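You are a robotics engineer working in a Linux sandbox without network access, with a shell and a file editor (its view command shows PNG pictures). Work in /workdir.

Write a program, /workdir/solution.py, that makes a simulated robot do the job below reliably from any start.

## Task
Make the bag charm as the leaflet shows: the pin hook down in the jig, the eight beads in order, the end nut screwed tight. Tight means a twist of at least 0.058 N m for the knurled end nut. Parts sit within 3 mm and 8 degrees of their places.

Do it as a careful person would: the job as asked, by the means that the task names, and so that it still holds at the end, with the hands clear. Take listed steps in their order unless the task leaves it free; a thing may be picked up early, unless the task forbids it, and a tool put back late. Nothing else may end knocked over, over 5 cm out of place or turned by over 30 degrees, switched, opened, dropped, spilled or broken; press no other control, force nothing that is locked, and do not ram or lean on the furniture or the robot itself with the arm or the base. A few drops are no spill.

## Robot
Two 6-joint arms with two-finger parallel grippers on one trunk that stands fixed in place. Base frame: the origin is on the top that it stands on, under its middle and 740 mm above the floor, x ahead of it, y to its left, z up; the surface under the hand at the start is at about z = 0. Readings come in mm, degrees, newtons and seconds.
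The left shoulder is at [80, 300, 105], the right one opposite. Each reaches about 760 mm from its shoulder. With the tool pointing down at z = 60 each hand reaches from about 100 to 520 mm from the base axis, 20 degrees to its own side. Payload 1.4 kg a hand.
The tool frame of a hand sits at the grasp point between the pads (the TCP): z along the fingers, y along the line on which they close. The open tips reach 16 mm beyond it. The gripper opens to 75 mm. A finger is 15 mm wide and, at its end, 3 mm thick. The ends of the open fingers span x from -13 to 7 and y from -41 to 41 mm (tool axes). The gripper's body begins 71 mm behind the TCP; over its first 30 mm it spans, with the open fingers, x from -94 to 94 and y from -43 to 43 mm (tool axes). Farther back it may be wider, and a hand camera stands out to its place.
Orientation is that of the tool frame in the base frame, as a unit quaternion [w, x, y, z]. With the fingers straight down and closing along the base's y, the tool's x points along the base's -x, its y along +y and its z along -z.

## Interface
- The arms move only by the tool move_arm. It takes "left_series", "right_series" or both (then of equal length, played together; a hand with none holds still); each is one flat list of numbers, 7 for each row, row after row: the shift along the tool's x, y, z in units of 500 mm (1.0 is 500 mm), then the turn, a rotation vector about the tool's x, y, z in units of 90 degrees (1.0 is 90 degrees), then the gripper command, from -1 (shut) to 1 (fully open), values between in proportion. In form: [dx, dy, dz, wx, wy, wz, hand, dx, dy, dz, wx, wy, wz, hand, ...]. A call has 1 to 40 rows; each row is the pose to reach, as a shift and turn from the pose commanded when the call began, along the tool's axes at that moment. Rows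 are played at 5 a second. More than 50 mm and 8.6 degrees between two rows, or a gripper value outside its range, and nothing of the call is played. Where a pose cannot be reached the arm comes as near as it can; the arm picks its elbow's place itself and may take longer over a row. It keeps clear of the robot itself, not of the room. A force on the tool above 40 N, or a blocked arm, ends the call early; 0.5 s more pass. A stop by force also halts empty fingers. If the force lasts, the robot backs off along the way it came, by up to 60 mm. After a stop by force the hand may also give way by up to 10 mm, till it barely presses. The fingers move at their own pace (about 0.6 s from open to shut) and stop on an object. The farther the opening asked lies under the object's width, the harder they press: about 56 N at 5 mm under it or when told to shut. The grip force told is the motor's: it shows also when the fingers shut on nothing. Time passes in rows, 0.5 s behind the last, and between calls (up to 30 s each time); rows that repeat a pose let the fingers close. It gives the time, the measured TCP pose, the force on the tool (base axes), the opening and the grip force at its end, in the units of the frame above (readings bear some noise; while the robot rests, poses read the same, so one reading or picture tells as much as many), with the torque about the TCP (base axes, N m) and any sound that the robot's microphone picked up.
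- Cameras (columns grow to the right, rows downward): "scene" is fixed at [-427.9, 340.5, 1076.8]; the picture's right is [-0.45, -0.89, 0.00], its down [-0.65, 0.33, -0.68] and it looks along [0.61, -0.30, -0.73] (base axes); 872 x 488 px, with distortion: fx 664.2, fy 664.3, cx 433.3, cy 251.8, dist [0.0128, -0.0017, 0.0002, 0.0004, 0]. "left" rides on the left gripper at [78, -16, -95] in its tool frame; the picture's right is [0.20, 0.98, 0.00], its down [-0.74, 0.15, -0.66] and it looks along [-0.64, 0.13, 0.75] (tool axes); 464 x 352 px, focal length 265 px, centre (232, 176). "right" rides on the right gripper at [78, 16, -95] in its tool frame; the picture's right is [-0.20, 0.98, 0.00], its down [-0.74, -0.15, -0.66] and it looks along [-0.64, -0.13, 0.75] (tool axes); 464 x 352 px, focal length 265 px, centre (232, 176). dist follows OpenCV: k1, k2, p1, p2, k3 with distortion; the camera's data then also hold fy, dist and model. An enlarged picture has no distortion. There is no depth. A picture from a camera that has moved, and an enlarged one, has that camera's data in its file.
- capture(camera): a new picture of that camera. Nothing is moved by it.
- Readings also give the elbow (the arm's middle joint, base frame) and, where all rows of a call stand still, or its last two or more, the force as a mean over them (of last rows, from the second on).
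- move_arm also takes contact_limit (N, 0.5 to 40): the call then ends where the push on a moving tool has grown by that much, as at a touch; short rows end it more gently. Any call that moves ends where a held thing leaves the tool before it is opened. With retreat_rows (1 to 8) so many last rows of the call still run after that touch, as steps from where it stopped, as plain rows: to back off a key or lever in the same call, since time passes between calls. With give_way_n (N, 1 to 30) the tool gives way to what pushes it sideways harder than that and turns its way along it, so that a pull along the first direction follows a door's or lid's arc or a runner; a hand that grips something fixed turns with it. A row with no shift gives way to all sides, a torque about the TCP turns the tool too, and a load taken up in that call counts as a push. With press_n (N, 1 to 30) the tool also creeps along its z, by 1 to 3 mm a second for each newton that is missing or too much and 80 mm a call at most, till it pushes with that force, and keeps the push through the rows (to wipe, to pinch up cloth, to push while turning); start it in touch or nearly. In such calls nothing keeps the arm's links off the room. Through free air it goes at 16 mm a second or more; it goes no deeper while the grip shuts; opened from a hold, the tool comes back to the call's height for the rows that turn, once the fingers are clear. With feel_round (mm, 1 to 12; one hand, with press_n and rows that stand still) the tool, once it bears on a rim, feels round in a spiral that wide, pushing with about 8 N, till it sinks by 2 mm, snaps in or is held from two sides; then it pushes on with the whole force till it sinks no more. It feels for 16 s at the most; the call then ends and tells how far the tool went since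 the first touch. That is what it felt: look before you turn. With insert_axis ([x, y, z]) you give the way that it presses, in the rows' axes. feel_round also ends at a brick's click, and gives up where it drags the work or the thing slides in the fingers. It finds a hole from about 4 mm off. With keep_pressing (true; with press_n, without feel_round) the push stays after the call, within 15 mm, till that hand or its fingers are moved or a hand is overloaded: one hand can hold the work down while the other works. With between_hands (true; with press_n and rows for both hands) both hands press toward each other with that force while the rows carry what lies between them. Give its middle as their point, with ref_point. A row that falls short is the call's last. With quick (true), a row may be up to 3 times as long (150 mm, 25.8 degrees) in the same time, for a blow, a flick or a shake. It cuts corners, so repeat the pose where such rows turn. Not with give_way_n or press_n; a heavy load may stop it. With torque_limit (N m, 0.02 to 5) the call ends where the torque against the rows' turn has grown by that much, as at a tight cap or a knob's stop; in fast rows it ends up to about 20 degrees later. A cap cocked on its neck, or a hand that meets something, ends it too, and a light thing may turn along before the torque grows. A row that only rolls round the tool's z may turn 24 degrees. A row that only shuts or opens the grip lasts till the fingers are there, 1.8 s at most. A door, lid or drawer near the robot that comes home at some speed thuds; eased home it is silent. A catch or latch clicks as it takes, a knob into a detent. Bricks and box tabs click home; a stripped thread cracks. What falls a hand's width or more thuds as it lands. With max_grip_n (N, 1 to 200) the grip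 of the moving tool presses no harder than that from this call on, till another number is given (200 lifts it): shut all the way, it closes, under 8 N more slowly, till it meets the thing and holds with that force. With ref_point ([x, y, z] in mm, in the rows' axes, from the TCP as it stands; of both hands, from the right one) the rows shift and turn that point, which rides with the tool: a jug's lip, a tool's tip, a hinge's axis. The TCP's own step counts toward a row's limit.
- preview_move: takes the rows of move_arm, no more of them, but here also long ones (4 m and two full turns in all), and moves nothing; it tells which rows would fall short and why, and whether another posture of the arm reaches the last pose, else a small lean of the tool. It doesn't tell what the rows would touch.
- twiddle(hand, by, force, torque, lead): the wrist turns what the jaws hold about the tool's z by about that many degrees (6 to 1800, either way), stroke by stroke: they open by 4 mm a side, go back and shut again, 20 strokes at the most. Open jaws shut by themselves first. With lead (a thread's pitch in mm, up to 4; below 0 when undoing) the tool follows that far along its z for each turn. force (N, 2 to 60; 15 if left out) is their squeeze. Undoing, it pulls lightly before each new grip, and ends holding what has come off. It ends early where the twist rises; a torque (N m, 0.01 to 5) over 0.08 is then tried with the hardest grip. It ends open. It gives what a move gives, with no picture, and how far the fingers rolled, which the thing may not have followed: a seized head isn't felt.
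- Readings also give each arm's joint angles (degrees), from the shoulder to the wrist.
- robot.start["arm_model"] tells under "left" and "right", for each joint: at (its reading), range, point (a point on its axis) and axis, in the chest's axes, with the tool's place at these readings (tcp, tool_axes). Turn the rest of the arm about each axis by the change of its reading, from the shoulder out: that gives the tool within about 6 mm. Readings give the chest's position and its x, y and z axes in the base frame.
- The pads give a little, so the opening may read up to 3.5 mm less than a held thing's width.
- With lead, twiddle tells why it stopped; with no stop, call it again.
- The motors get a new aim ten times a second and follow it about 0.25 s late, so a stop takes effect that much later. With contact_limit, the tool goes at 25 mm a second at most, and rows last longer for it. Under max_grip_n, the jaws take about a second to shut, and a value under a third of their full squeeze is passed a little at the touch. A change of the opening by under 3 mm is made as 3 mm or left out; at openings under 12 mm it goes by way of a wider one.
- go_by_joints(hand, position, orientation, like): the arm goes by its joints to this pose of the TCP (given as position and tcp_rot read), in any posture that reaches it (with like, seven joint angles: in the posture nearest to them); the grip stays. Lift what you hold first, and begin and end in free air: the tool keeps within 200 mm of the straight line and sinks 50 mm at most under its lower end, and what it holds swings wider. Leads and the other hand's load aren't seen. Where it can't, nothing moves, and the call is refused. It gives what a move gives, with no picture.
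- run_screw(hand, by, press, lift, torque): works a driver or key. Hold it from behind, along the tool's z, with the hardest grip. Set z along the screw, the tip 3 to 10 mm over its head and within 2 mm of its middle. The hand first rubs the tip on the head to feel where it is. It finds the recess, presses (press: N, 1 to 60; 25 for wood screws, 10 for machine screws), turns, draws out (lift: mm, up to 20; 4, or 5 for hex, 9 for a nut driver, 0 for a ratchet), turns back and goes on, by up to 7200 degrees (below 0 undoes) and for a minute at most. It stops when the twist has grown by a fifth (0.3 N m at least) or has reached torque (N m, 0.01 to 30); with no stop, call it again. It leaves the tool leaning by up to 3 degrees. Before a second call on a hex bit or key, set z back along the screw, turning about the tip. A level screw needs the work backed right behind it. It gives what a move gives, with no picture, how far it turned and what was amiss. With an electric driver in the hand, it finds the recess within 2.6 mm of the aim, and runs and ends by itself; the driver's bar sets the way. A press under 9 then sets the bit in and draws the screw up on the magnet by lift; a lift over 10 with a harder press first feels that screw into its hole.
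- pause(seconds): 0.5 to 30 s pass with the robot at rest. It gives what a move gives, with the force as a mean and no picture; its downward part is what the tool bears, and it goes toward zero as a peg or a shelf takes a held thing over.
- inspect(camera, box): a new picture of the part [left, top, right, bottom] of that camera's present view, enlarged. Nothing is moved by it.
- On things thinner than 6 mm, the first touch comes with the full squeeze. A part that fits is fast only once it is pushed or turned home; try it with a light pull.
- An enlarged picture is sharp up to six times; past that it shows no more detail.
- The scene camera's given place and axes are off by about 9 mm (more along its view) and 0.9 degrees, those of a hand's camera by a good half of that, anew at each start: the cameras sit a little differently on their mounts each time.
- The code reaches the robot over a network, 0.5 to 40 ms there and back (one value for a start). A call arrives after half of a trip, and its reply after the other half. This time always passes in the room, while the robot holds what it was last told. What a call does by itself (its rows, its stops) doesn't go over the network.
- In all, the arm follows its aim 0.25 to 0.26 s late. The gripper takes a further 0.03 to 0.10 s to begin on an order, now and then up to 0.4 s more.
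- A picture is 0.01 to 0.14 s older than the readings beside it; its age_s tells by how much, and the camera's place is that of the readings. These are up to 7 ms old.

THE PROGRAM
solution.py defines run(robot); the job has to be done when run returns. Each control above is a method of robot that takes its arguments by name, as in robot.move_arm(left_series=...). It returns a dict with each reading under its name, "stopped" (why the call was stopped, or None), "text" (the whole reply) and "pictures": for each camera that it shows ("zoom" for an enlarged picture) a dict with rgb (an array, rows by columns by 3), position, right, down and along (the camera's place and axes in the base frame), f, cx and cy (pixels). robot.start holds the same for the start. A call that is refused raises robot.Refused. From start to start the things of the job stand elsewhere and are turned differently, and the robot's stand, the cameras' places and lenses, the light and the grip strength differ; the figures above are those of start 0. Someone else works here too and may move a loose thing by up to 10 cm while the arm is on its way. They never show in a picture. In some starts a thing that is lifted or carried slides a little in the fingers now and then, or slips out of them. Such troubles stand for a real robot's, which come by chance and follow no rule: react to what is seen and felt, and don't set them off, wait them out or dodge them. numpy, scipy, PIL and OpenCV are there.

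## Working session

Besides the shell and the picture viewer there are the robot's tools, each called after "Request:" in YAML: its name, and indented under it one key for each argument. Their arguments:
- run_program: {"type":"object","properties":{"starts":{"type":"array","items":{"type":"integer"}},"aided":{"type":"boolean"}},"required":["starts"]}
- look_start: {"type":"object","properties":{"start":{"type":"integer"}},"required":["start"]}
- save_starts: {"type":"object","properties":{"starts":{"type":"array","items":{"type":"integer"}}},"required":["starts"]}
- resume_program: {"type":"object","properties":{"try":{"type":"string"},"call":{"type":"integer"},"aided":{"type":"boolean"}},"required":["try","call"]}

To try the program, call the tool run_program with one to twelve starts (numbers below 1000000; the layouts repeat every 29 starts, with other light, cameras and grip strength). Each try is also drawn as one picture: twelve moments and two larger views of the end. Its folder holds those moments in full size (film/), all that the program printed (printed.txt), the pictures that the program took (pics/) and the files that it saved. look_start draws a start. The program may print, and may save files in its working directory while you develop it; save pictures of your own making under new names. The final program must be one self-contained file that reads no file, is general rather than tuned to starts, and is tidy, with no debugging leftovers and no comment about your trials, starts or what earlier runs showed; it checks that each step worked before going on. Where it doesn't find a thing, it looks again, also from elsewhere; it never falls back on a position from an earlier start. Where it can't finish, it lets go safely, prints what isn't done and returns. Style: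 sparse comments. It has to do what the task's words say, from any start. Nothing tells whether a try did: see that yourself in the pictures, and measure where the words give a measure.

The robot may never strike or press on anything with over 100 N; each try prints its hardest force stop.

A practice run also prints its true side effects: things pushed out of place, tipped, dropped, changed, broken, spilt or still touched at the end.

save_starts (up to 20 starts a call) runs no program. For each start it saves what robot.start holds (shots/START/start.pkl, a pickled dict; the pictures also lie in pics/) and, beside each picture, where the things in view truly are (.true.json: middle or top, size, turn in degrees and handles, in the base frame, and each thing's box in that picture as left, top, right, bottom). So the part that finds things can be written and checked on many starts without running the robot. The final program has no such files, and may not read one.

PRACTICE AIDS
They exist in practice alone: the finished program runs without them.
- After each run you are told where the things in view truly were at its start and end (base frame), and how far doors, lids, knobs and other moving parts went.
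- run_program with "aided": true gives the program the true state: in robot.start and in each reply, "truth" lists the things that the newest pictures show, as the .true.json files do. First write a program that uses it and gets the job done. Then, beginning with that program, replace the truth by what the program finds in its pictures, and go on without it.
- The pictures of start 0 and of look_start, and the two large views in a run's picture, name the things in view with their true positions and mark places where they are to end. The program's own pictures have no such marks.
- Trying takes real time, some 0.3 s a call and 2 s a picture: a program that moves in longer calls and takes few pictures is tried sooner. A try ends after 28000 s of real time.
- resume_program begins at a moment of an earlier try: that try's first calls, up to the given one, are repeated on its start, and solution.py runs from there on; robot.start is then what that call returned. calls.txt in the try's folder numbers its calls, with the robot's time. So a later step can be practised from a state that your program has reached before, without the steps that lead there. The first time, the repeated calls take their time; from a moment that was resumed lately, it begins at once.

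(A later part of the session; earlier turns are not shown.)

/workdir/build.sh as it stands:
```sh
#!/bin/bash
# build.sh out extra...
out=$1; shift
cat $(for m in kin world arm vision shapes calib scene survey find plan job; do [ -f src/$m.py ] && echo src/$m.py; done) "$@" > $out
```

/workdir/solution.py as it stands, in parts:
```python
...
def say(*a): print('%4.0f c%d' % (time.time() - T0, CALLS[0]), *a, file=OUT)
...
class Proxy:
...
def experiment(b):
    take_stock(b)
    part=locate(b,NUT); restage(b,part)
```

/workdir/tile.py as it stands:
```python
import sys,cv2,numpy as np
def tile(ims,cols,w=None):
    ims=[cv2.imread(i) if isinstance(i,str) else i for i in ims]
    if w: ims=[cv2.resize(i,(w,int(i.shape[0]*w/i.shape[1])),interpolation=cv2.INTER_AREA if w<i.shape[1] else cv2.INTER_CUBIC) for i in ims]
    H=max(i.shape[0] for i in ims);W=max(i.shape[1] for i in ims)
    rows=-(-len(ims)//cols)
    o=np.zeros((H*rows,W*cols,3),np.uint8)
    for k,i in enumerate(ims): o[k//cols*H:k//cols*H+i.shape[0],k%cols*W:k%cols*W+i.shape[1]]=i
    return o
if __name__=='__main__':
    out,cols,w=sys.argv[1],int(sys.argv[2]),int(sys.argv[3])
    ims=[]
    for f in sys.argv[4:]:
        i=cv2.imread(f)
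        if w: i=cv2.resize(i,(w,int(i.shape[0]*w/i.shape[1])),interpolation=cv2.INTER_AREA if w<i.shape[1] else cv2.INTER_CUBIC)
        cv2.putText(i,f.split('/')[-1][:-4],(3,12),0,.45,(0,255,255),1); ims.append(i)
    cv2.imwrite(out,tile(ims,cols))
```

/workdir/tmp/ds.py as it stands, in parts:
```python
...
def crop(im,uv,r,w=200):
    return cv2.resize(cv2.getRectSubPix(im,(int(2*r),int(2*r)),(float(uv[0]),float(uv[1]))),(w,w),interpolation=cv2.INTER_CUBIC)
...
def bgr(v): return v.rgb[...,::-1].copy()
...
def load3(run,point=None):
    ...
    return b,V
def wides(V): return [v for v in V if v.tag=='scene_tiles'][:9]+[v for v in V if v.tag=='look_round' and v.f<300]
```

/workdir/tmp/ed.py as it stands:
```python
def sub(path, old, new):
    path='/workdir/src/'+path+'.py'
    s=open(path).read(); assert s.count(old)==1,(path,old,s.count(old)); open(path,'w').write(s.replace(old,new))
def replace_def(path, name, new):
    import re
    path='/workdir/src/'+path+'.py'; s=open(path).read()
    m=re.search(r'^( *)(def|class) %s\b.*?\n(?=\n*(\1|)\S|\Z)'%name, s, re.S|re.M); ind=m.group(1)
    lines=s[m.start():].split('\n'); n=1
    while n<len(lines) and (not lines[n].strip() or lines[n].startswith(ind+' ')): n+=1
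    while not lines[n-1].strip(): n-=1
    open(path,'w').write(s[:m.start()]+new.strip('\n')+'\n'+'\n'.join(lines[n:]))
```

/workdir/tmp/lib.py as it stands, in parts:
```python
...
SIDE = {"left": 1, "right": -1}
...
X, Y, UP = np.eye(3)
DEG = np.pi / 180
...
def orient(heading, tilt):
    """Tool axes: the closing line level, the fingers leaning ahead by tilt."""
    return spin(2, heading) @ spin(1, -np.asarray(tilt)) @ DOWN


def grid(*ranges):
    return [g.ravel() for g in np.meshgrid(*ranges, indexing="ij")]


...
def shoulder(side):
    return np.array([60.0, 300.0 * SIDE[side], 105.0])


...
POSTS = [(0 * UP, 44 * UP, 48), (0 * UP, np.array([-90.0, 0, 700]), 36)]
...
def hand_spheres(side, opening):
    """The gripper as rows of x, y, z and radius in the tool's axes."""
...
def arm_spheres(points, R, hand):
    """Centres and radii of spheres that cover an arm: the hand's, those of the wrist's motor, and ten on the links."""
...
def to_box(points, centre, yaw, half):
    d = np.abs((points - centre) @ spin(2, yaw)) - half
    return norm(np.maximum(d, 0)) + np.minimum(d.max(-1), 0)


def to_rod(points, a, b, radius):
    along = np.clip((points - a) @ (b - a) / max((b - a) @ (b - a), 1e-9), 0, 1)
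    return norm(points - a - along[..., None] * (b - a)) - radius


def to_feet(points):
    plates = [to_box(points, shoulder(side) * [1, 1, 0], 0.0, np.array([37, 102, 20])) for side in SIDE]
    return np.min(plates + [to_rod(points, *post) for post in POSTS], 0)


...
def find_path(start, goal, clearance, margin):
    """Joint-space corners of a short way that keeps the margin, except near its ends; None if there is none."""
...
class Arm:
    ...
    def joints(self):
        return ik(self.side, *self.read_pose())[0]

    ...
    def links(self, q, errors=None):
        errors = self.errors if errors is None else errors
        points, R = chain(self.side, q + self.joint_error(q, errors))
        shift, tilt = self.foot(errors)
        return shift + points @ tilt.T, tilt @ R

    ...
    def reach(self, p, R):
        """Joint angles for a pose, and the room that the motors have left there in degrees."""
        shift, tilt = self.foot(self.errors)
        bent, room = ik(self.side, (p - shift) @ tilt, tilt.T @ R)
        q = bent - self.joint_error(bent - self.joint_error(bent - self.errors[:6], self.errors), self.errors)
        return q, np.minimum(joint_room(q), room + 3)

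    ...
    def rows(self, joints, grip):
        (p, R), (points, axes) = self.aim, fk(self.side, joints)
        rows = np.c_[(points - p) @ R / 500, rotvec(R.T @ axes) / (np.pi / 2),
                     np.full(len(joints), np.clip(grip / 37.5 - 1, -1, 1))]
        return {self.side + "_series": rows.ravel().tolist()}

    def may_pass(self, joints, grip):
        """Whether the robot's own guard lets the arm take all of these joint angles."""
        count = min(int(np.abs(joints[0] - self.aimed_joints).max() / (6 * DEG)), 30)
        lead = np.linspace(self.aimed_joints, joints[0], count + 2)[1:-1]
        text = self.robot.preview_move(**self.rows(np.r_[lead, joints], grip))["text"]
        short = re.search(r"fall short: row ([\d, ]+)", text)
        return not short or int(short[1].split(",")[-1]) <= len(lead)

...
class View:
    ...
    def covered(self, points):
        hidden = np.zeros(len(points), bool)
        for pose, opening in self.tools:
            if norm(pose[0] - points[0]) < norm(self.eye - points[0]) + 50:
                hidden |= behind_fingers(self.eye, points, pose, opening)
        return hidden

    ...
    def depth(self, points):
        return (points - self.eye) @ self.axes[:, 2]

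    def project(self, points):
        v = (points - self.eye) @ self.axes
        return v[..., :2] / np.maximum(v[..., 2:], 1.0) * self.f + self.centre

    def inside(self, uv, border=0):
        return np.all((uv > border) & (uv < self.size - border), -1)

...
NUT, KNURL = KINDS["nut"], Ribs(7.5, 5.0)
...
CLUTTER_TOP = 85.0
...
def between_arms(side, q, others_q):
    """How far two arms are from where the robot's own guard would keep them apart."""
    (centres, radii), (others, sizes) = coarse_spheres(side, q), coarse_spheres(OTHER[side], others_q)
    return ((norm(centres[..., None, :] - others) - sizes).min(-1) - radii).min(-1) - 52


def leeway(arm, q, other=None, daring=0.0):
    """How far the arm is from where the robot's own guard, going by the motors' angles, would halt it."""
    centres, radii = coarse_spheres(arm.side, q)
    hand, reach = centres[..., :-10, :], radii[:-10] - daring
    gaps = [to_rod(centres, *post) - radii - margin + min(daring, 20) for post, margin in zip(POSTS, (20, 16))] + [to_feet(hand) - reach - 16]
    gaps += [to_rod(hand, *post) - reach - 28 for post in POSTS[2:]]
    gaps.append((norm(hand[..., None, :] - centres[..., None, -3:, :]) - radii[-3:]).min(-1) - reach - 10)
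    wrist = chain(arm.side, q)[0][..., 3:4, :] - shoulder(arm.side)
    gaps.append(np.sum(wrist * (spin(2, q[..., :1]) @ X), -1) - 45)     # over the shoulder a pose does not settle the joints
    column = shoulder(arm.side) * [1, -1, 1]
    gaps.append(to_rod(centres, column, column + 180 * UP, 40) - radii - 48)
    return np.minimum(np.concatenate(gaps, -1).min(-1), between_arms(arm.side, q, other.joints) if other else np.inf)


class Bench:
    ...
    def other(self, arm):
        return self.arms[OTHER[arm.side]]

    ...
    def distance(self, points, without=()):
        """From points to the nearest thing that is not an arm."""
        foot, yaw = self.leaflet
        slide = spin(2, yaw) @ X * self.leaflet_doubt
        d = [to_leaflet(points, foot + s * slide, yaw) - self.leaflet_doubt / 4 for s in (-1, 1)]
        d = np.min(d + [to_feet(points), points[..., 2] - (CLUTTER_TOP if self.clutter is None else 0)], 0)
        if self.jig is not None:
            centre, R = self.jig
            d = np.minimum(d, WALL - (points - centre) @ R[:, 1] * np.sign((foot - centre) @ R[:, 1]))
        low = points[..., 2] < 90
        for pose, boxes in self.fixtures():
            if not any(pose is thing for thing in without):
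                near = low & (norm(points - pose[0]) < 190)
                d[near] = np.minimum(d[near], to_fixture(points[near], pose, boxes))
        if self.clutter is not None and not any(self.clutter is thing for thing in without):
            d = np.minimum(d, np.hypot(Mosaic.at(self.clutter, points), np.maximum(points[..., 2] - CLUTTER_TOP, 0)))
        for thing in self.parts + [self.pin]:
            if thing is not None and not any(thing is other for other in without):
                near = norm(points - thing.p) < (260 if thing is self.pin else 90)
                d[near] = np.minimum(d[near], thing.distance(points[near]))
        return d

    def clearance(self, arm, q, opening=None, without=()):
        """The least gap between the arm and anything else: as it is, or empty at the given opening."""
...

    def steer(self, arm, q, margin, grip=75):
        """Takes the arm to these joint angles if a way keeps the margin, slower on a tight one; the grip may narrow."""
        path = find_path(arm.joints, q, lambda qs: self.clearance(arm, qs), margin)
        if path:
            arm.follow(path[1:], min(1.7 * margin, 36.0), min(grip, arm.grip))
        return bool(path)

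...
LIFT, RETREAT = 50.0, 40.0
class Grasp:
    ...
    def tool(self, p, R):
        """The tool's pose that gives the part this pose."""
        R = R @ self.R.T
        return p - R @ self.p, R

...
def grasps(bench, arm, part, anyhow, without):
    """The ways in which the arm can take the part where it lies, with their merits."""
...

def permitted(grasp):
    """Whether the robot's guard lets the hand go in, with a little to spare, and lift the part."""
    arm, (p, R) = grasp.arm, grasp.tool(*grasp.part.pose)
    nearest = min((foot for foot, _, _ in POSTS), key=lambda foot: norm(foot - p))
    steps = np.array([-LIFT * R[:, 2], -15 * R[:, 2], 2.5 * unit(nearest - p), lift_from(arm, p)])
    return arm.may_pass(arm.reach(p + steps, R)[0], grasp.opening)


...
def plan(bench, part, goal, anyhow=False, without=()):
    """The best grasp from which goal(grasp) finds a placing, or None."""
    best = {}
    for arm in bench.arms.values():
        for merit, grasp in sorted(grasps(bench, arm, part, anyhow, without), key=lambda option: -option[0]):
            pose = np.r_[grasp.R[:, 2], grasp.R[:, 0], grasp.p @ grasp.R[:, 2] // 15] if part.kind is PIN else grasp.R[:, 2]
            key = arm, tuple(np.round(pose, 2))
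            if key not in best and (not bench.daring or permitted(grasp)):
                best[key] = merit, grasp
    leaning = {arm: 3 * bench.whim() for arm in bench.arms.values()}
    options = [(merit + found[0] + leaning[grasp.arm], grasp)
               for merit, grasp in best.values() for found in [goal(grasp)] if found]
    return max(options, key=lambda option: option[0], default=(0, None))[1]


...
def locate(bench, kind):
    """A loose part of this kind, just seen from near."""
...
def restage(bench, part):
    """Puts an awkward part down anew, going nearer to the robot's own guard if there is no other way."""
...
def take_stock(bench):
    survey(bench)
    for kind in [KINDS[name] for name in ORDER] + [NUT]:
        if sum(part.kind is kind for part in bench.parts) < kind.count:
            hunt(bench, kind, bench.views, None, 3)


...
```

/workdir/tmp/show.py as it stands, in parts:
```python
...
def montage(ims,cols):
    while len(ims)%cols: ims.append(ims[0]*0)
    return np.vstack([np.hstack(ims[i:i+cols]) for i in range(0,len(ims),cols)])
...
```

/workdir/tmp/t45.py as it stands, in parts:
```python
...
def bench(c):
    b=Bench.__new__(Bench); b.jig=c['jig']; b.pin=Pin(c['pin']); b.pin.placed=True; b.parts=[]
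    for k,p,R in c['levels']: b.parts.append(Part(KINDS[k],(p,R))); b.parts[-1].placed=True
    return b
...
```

View /workdir/runs/040_start182/film.png

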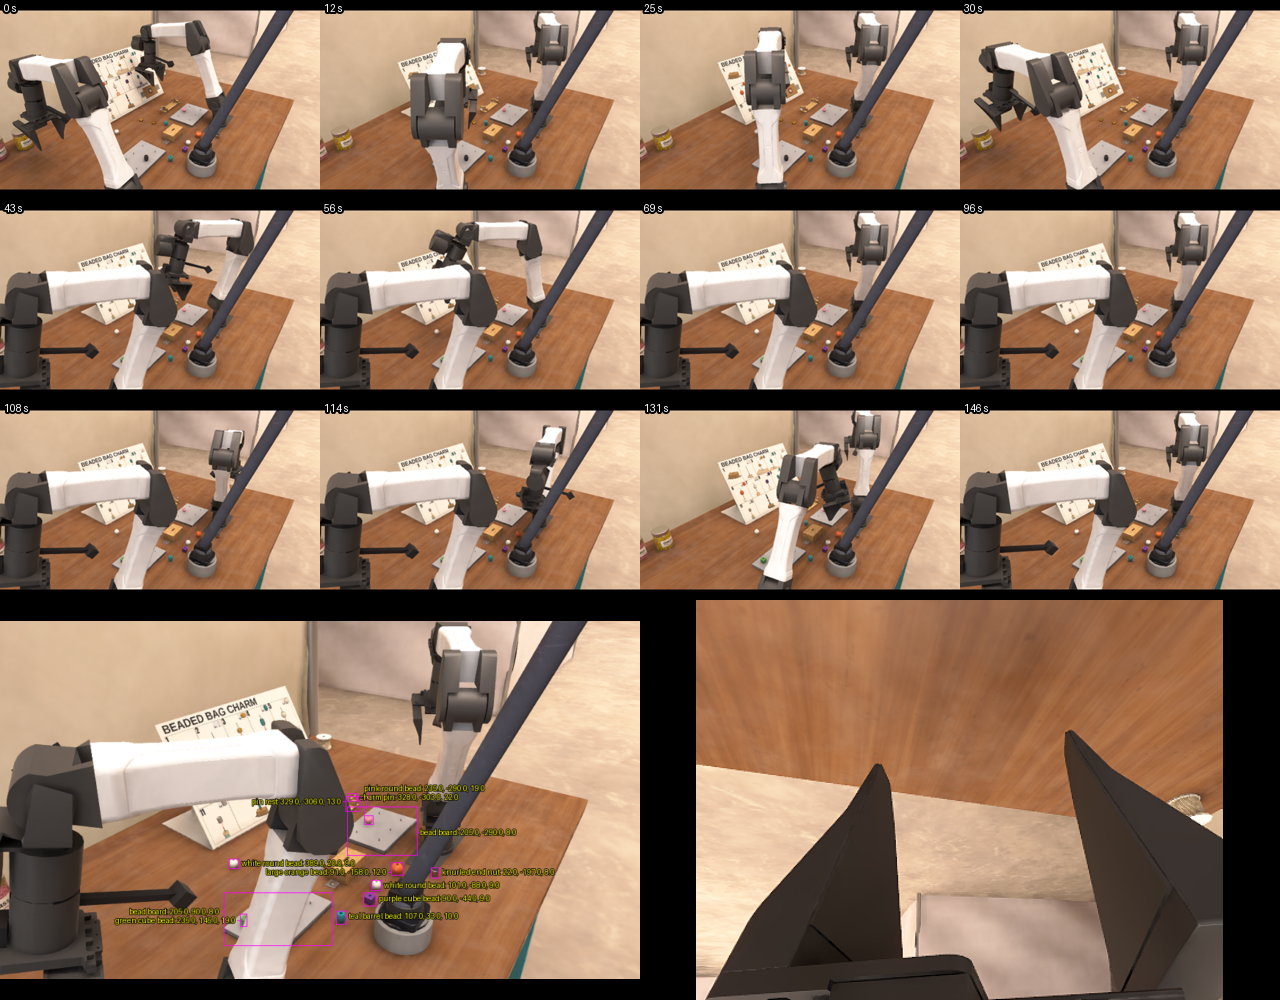

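```bash
cd /workdir; PYTHONPATH=tmp python - <<'EOF'
from ed import *
sub('scene','''    gaps.append(to_rod(centres, column, column + 180 * UP, 40) - radii - 48)
    return np.minimum(np.concatenate(gaps, -1).min(-1), between_arms(arm.side, q, other.joints) if other else np.inf)
''','''    gaps.append(to_rod(centres, column, column + 180 * UP, 40) - radii - 48 + daring)
    return np.minimum(np.concatenate(gaps, -1).min(-1), between_arms(arm.side, q, other.joints) + daring if other else np.inf)
''')
EOF
./build.sh tmp/lib.py; cd tmp; export OMP_NUM_THREADS=1 OPENBLAS_NUM_THREADS=1; cat > t52.py <<'EOF'
from ds import *
b,V=load3('040_182')
part=[p for p in b.parts if p.kind is NUT][0]
for keep in (1,0):
  if not keep: b.parts=[p for p in b.parts if p.kind is NUT or p.kind.name in('pink','green','black')]
  for d in (0,12,24,40):
    b.daring=d
    for arm in b.arms.values():
        G=sorted(grasps(b,arm,part,True,()),key=lambda o:-o[0]); print(keep,d,arm.side,len(G))
        for m,g in G[:3] if arm.side=='left' else []:
            p,R=g.tool(*part.pose); q=arm.reach(p,R)[0]
            print('    %.2f'%m,(q/DEG).round(0),R[:,2],g.p,g.opening,'lee',leeway(arm,q).round(0),'btw',between_arms(arm.side,q,b.other(arm).joints).round(0))
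EOF
python t52.py
```

```text
1 0 left 0
1 0 right 0
1 12 left 0
1 12 right 9
1 24 left 0
1 24 right 12
1 40 left 0
1 40 right 15
0 0 left 0
0 0 right 0
0 12 left 0
0 12 right 9
0 24 left 0
0 24 right 12
0 40 left 0
0 40 right 15
```

```bash
cd /workdir/tmp; export OMP_NUM_THREADS=1 OPENBLAS_NUM_THREADS=1; cat > t53.py <<'EOF'
from ds import *
b,V=load3('040_182')
part=[p for p in b.parts if p.kind is NUT][0]
b.parts=[part]; b.daring=40
for arm in b.arms.values():
    H,T=grid(np.arange(0,360,10),np.arange(-55,56,5)); R=orient(H*DEG,T*DEG); p=part.p-np.einsum('nij,j->ni',R,[0,0,14.])
    q,room=arm.reach(p,R); ok=np.flatnonzero(room>3); rows=[]
    for i in ok:
        c,r=arm_spheres(*arm.links(q[i]),hand_spheres(arm.side,23)); c,r=c[:-3],r[:-3]
        pl=(np.min([to_box(c,shoulder(s)*[1,1,0],0.,np.array([37,102,20])) for s in SIDE],0)-r).min()
        ps=[(to_rod(c,*post)-r).min() for post in POSTS]
        rows.append((min(pl,ps[1]-10,ps[3]-5,(c[:,2]-r).min()+3),H[i],T[i],room[i],pl,ps[1],ps[3],(c[:,2]-r).min(),leeway(arm,q[i]),(q[i]/DEG).round(0)))
    print(arm.side,len(ok))
    for r in sorted(rows,key=lambda r:-r[0])[:22]: print('  H%d T%d room%.0f plate%.1f mast%.0f post%.0f tab%.0f lee%.0f'%r[1:9],r[9])
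EOF
python t53.py
```

```text
left 263
  H350 T5 room5 plate-5.7 mast2 post2 tab5 lee-93 [-90.  60.  37.  83.  -2. -82.]
  H250 T50 room59 plate-7.9 mast8 post41 tab1 lee-25 [-89.  23. 113.  -5.  18.  11.]
  H250 T45 room58 plate-8.1 mast6 post32 tab3 lee-24 [-90.  25. 107.   4.  16.  12.]
  H0 T5 room6 plate-8.1 mast3 post10 tab5 lee-88 [-90.  58.  40.  82.  -2. -92.]
  H250 T40 room58 plate-8.2 mast7 post24 tab3 lee-25 [-90.  27. 101.  14.  15.  13.]
  H250 T55 room56 plate-7.7 mast9 post50 tab-11 lee-25 [-88.  23. 119. -15.  20.  10.]
  H250 T35 room57 plate-8.4 mast2 post16 tab3 lee-35 [-91.  30.  93.  23.  13.  13.]
  H180 T25 room6 plate-8.4 mast8 post10 tab4 lee-87 [-89.  58.  41.  82.  28.  89.]
  H0 T0 room7 plate-8.5 mast13 post10 tab6 lee-84 [-88.  58.  41.  81.   3. -91.]
  H0 T-5 room7 plate-8.8 mast21 post9 tab5 lee-73 [-87.  58.  42.  81.   8. -89.]
  H0 T-10 room7 plate-9.1 mast30 post10 tab5 lee-60 [-85.  59.  42.  81.  13. -87.]
  H180 T30 room5 plate-9.1 mast17 post8 tab3 lee-79 [-87.  58.  40.  83.  33.  91.]
  H230 T30 room49 plate-9.2 mast13 post13 tab3 lee-51 [-90.  37.  80.  39.  22.  34.]
  H230 T35 room57 plate-9.3 mast17 post17 tab3 lee-45 [-88.  34.  87.  31.  25.  33.]
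  H230 T25 room41 plate-9.3 mast4 post11 tab4 lee-56 [-91.  41.  72.  47.  18.  34.]
  H0 T-15 room7 plate-9.3 mast38 post10 tab5 lee-46 [-83.  60.  42.  81.  18. -85.]
  H230 T40 room59 plate-9.3 mast22 post22 tab3 lee-38 [-87.  31.  93.  24.  29.  33.]
  H190 T20 room13 plate-9.4 mast1 post15 tab4 lee-83 [-91.  54.  47.  75.  22.  76.]
  H230 T45 room56 plate-9.5 mast28 post27 tab3 lee-31 [-86.  29.  99.  16.  32.  32.]
  H240 T55 room58 plate-9.6 mast24 post45 tab-11 lee-30 [-86.  24. 115. -10.  30.  19.]
  H250 T30 room56 plate-8.5 mast0 post8 tab3 lee-44 [-92.  34.  86.  32.  12.  13.]
  H230 T50 room52 plate-9.6 mast35 post33 tab1 lee-29 [-84.  28. 105.   7.  36.  30.]
right 460
  H140 T-35 room19 plate4.3 mast33 post46 tab4 lee-3 [127.  15. 130.  69.   6. -10.]
  H140 T-30 room21 plate4.1 mast32 post35 tab4 lee-5 [126.   9. 132.  67.   5. -11.]
  H140 T-25 room23 plate4.0 mast33 post25 tab4 lee-7 [125.   4. 135.  65.   5. -13.]
  H140 T-20 room24 plate3.9 mast37 post14 tab4 lee-16 [124.  -2. 137.  63.   4. -14.]
  H130 T-20 room25 plate4.2 mast13 post14 tab4 lee-16 [120.  -1. 137.  63.   2.  -9.]
  H140 T-40 room16 plate4.4 mast37 post50 tab0 lee1 [127.  20. 127.  72.   6.  -9.]
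  H150 T-40 room15 plate2.2 mast65 post49 tab0 lee1 [133.  19. 129.  71.   9. -12.]
  H150 T-35 room16 plate2.0 mast61 post44 tab4 lee-2 [132.  13. 131.  68.   8. -14.]
  H150 T-30 room16 plate1.9 mast57 post34 tab4 lee-3 [132.   8. 134.  66.   8. -15.]
  H150 T-25 room17 plate1.7 mast56 post25 tab4 lee-6 [131.   2. 136.  64.   7. -17.]
  H150 T-20 room19 plate1.6 mast58 post16 tab4 lee-15 [129.  -3. 139.  63.   5. -19.]
  H150 T-15 room20 plate1.6 mast54 post8 tab5 lee-23 [128.  -9. 141.  61.   4. -21.]
  H130 T-25 room23 plate4.3 mast11 post25 tab4 lee-7 [120.   5. 134.  65.   2.  -8.]
  H160 T-40 room9 plate-0.1 mast91 post47 tab0 lee-4 [139.  17. 131.  69.  12. -16.]
  H160 T-35 room10 plate-0.3 mast88 post42 tab4 lee-4 [138.  12. 133.  67.  11. -17.]
  H160 T-30 room11 plate-0.5 mast82 post34 tab4 lee-5 [137.   6. 136.  65.  10. -19.]
  H160 T-25 room12 plate-0.6 mast79 post26 tab4 lee-5 [136.   1. 138.  64.   9. -21.]
  H160 T-20 room14 plate-0.7 mast78 post20 tab4 lee-12 [134.  -5. 140.  62.   7. -24.]
  H160 T-15 room16 plate-0.8 mast75 post14 tab5 lee-18 [132. -11. 143.  61.   5. -26.]
  H160 T-10 room18 plate-0.9 mast67 post10 tab5 lee-22 [130. -17. 145.  60.   4. -29.]
  H160 T-5 room21 plate-0.9 mast61 post7 tab5 lee-25 [127. -22. 147.  59.   1. -32.]
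  H140 T-15 room25 plate3.9 mast34 post4 tab5 lee-27 [123.  -8. 140.  61.   3. -15.]
```

```bash
cd /workdir/tmp; python - <<'EOF'
from ds import *
b,V=load3('040_182'); part=[p for p in b.parts if p.kind is NUT][0]
ims=[]
for v in V:
    if v.inside(v.project(part.p),10) and v.depth(part.p)>0 and (v.tag in('examine','hunt','scene_tiles') or v.f<300) and not v.covered(part.p[None])[0]:
        k=v.f/v.depth(part.p); im=bgr(v)
        for z in (0,20):
            for x,y in [(23,-198),(97,-198),(23,-250),(60,-198)]:
                u=v.project(np.array([x,y,z*1.])).astype(int); cv2.circle(im,tuple(map(int,u)),1,(0,255,0) if z else (0,0,255),-1)
        ims.append((k,cv2.putText(crop(im,v.project(part.p),min(70*k,170),340),'%d %s'%(v.e['n'],v.tag),(2,12),0,.45,(0,255,255),1)))
ims=[i for k,i in sorted(ims,key=lambda x:-x[0])][:8]
from show import montage
cv2.imwrite('o.png',montage(ims,4))
EOF
```

```text
(no output)
```

View /workdir/tmp/o.png

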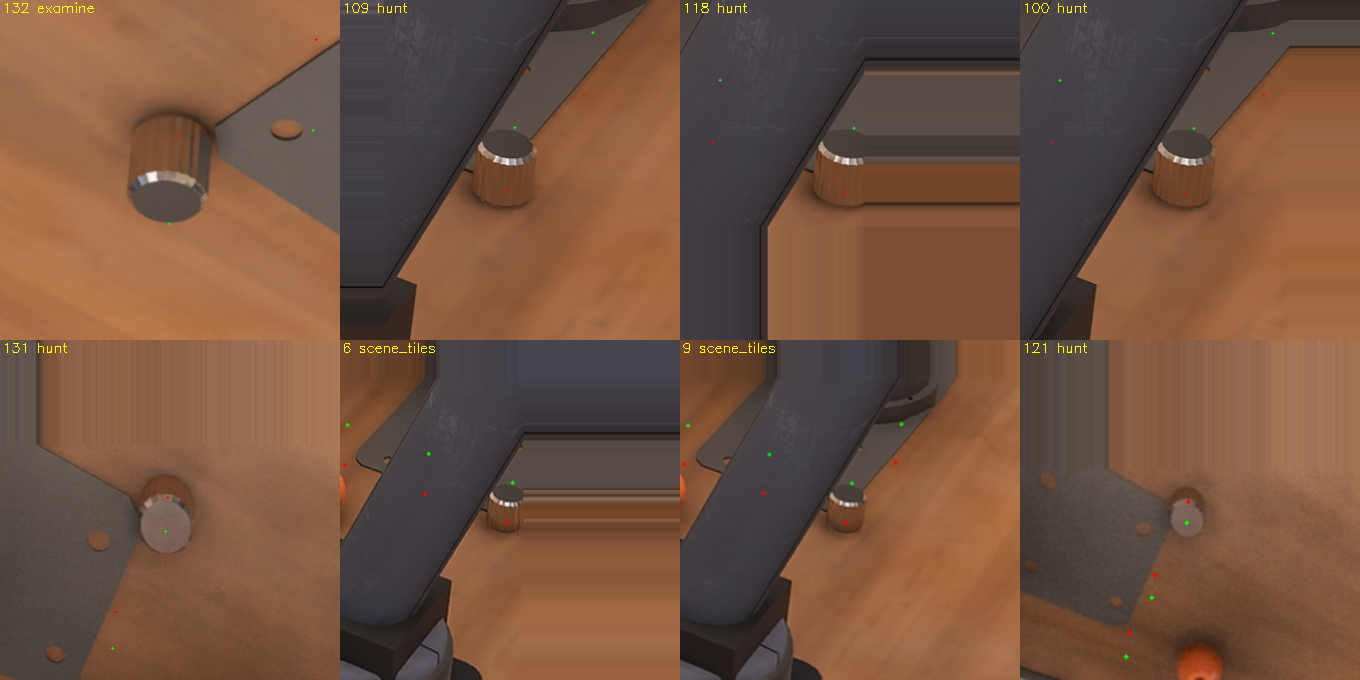

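```bash
cd /workdir; PYTHONPATH=tmp python - <<'EOF'
from ed import *
sub('world','''def to_feet(points):
    plates = [to_box(points, shoulder(side) * [1, 1, 0], 0.0, np.array([37, 102, 20])) for side in SIDE]''','''def to_feet(points, plate=20.0):
    plates = [to_box(points, shoulder(side) * [1, 1, 0], 0.0, np.array([37, 102, plate])) for side in SIDE]''')
sub('scene','''d = np.min(d + [to_feet(points), points[..., 2] - (CLUTTER_TOP if self.clutter is None else 0)], 0)''',
 '''d += [to_feet(points, 20.0 if self.daring < 20 else 3.0), points[..., 2] - (CLUTTER_TOP if self.clutter is None else 0)]
        d = np.min(d, 0)''')
sub('arm','''    def may_pass(self, joints, grip):
        """Whether the robot's own guard lets the arm take all of these joint angles."""
        count = min(int(np.abs(joints[0] - self.aimed_joints).max() / (6 * DEG)), 30)
        lead = np.linspace(self.aimed_joints, joints[0], count + 2)[1:-1]
''','''    def may_pass(self, joints, grip, vias=()):
        """Whether the robot's own guard lets the arm take all of these joint angles, coming by way of the vias."""
        corners = [self.aimed_joints, *vias, joints[0]]
        lead = np.concatenate([np.linspace(a, b, 30 // (len(vias) + 1)) for a, b in zip(corners, corners[1:])])
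''')
sub('plan','''def permitted(grasp):''','''def permitted(grasp, vias):''')
sub('plan','''arm.reach(p + steps, R)[0], grasp.opening)''','''arm.reach(p + steps, R)[0], grasp.opening, vias)''')
sub('plan','''        for merit, grasp in sorted(grasps(bench, arm, part, anyhow, without), key=lambda option: -option[0]):
''','''        options, vias = sorted(grasps(bench, arm, part, anyhow, without), key=lambda option: -option[0]), []
        if options and bench.daring:
            p, R = options[0][1].tool(*part.pose)
            vias = (bench.way(arm, arm.reach(p - LIFT * R[:, 2], R)[0], 15.0) or [])[1:]
        for merit, grasp in options:
''')
sub('plan','permitted(grasp)):','permitted(grasp, vias)):')
sub('scene','''    def steer(self, arm, q, margin, grip=75):''','''    def way(self, arm, q, margin):
        return find_path(arm.joints, q, lambda qs: self.clearance(arm, qs), margin)

    def steer(self, arm, q, margin, grip=75):''')
sub('scene','''        path = find_path(arm.joints, q, lambda qs: self.clearance(arm, qs), margin)
        if path:''','''        path = self.way(arm, q, margin)
        if path:''')
EOF
cat > src/exp17.py <<'EOF'
_getattr2=Proxy.__getattr__
def ga(self,name):
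    f=_getattr2(self,name)
    if name!='preview_move': return f
    def call(**k):
        r=f(**k); fr=sys._getframe(1).f_locals
        say('PREVIEW',list(k)[0][:5],len(fr['lead']),len(fr['vias']),(fr['joints'][2%len(fr['joints'])]/DEG).round(0),r['text'][:300].replace('hand would fall short:','').replace('another posture of the arm reaches the last pose','AP'))
        return r
    return call
Proxy.__getattr__=ga
def experiment(b):
    take_stock(b)
    part=locate(b,NUT); restage(b,part)
EOF
python tmp/resume.py 040_182 take_stock0 src/full.py src/exp17.py; sed -i 's/^    take_stock(b)$//' solution.py; ./build.sh tmp/lib.py; cd tmp;  python t52.py
```

```text
040_start182 call 158
1 0 left 0
1 0 right 0
1 12 left 0
1 12 right 9
1 24 left 4
    -1.08 [ -78.   41.   86.   43.   37. -111.] [-0.51 -0.27 -0.82] [-1.5  0.  14. ] 31.0 lee -23.0 btw -23.0
    -1.09 [ -79.   41.   83.   47.   32. -112.] [-0.44 -0.23 -0.87] [-1.5  0.  14. ] 31.0 lee -23.0 btw -25.0
    -1.09 [ -78.   41.   86.   43.   37. -111.] [-0.51 -0.27 -0.82] [-1.5  0.  14.8] 31.0 lee -22.0 btw -23.0
1 24 right 48
1 40 left 18
    -0.89 [ -79.   48.   71.   58.   33. -100.] [-0.48 -0.15 -0.87] [-1.5  0.  14. ] 31.0 lee -25.0 btw -23.0
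    -0.95 [ -79.   48.   70.   58.   33. -100.] [-0.48 -0.15 -0.87] [-1.5  0.  14.8] 31.0 lee -25.0 btw -24.0
    -1.08 [ -78.   41.   86.   43.   37. -111.] [-0.51 -0.27 -0.82] [-1.5  0.  14. ] 31.0 lee -23.0 btw -23.0
1 40 right 280
0 0 left 0
0 0 right 0
0 12 left 0
0 12 right 9
0 24 left 4
    -1.08 [ -78.   41.   86.   43.   37. -111.] [-0.51 -0.27 -0.82] [-1.5  0.  14. ] 31.0 lee -23.0 btw -23.0
    -1.09 [ -79.   41.   83.   47.   32. -112.] [-0.44 -0.23 -0.87] [-1.5  0.  14. ] 31.0 lee -23.0 btw -25.0
    -1.09 [ -78.   41.   86.   43.   37. -111.] [-0.51 -0.27 -0.82] [-1.5  0.  14.8] 31.0 lee -22.0 btw -23.0
0 24 right 48
0 40 left 20
    -0.60 [-77.  48.  72.  56.  38. -99.] [-0.55 -0.17 -0.82] [-1.5  0.  14. ] 31.0 lee -21.0 btw -24.0
    -0.66 [-77.  48.  72.  56.  38. -99.] [-0.55 -0.17 -0.82] [-1.5  0.  14.8] 31.0 lee -21.0 btw -24.0
    -0.89 [ -79.   48.   71.   58.   33. -100.] [-0.48 -0.15 -0.87] [-1.5  0.  14. ] 31.0 lee -25.0 btw -23.0
0 40 right 294
```

```bash
cd /workdir; ls; wc -l src/*.py; ls runs | tail
```

```text
__pycache__
build.sh
out.txt
pics
runs
shots
solution.py
src
start0
tile.py
tmp
   187 src/arm.py
   125 src/calib.py
   105 src/dev.py
    37 src/devlib.py
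    48 src/exp1.py
    29 src/exp10.py
    39 src/exp11.py
    32 src/exp12.py
    26 src/exp13.py
    14 src/exp14.py
    22 src/exp15.py
    13 src/exp16.py
    13 src/exp17.py
    23 src/exp2.py
    37 src/exp3.py
    24 src/exp4.py
    26 src/exp5.py
    24 src/exp6.py
    16 src/exp7.py
    25 src/exp8.py
    38 src/exp9.py
   283 src/find.py
    54 src/full.py
   699 src/job.py
   157 src/kin.py
    91 src/kin0.py
   283 src/plan.py
   329 src/scene.py
   325 src/shapes.py
   127 src/survey.py
   272 src/vision.py
    85 src/world.py
  3608 total
032_start182
032_start186
033_start178
034_start178
035_start178
036_start178
037_start178
038_start178
039_start178
040_start182
```

Request:
resume_program:
  try: "040_start182"
  call: 158
  aided: true

```text
start 182: the program ran to its end; ended at 198 s after 73 calls; force stops 0; side effects: bc nut is still touched; picture: runs/041_start182/film.png
truly, at the start (base frame, mm): charm pin middle [328.0, -303.0, 22.0], turned 0.0 degrees; gold disc bead middle [304.0, -134.0, 5.0], turned 22.0 degrees; teal barrel bead middle [251.0, -154.0, 10.0], turned -70.0 degrees; white round bead middle [389.0, 20.0, 9.0], turned -146.0 degrees; large orange bead middle [91.0, -158.0, 12.0], turned 115.0 degrees; white round bead middle [101.0, -88.0, 9.0], turned -111.0 degrees; purple cube bead middle [90.0, -44.0, 9.0], turned 175.0 degrees; teal barrel bead middle [107.0, 33.0, 10.0], turned -175.0 degrees; gold disc bead middle [366.0, -118.0, 5.0], turned 90.0 degrees; knurled end nut middle [22.0, -197.0, 8.0], turned 11.0 degrees; pin rest middle [329.0, -306.0, 13.0], turned -90.0 degrees; leaflet middle [550.0, -214.0, 133.0], turned -94.0 degrees; pink round bead middle [235.0, -290.0, 19.0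], turned -90.0 degrees; bead board middle [205.0, -290.0, 8.0], turned -90.0 degrees; sealed bead jar middle [630.0, 290.0, 40.0], turned -81.0 degrees; green cube bead middle [235.0, 145.0, 19.0], turned -90.0 degrees
truly, at the end (base frame, mm): charm pin middle [328.0, -303.0, 22.0], turned 0.0 degrees; white round bead middle [389.0, 20.0, 9.0], turned -146.0 degrees; large orange bead middle [91.0, -158.0, 12.0], turned 115.0 degrees; white round bead middle [101.0, -88.0, 9.0], turned -111.0 degrees; purple cube bead middle [90.0, -44.0, 9.0], turned 175.0 degrees; teal barrel bead middle [107.0, 33.0, 10.0], turned -175.0 degrees; knurled end nut middle [22.0, -194.0, 19.0], turned 13.0 degrees; bead board middle [205.0, -290.0, 8.0], turned -90.0 degrees; pink round bead middle [235.0, -290.0, 19.0], turned -90.0 degrees; pin rest middle [329.0, -306.0, 13.0], turned -90.0 degrees; bead board middle [205.0, 90.0, 8.0], turned -90.0 degrees; green cube bead middle [235.0, 145.0, 19.0], turned -90.0 degrees
FAILED the arm did not get to a pose
```

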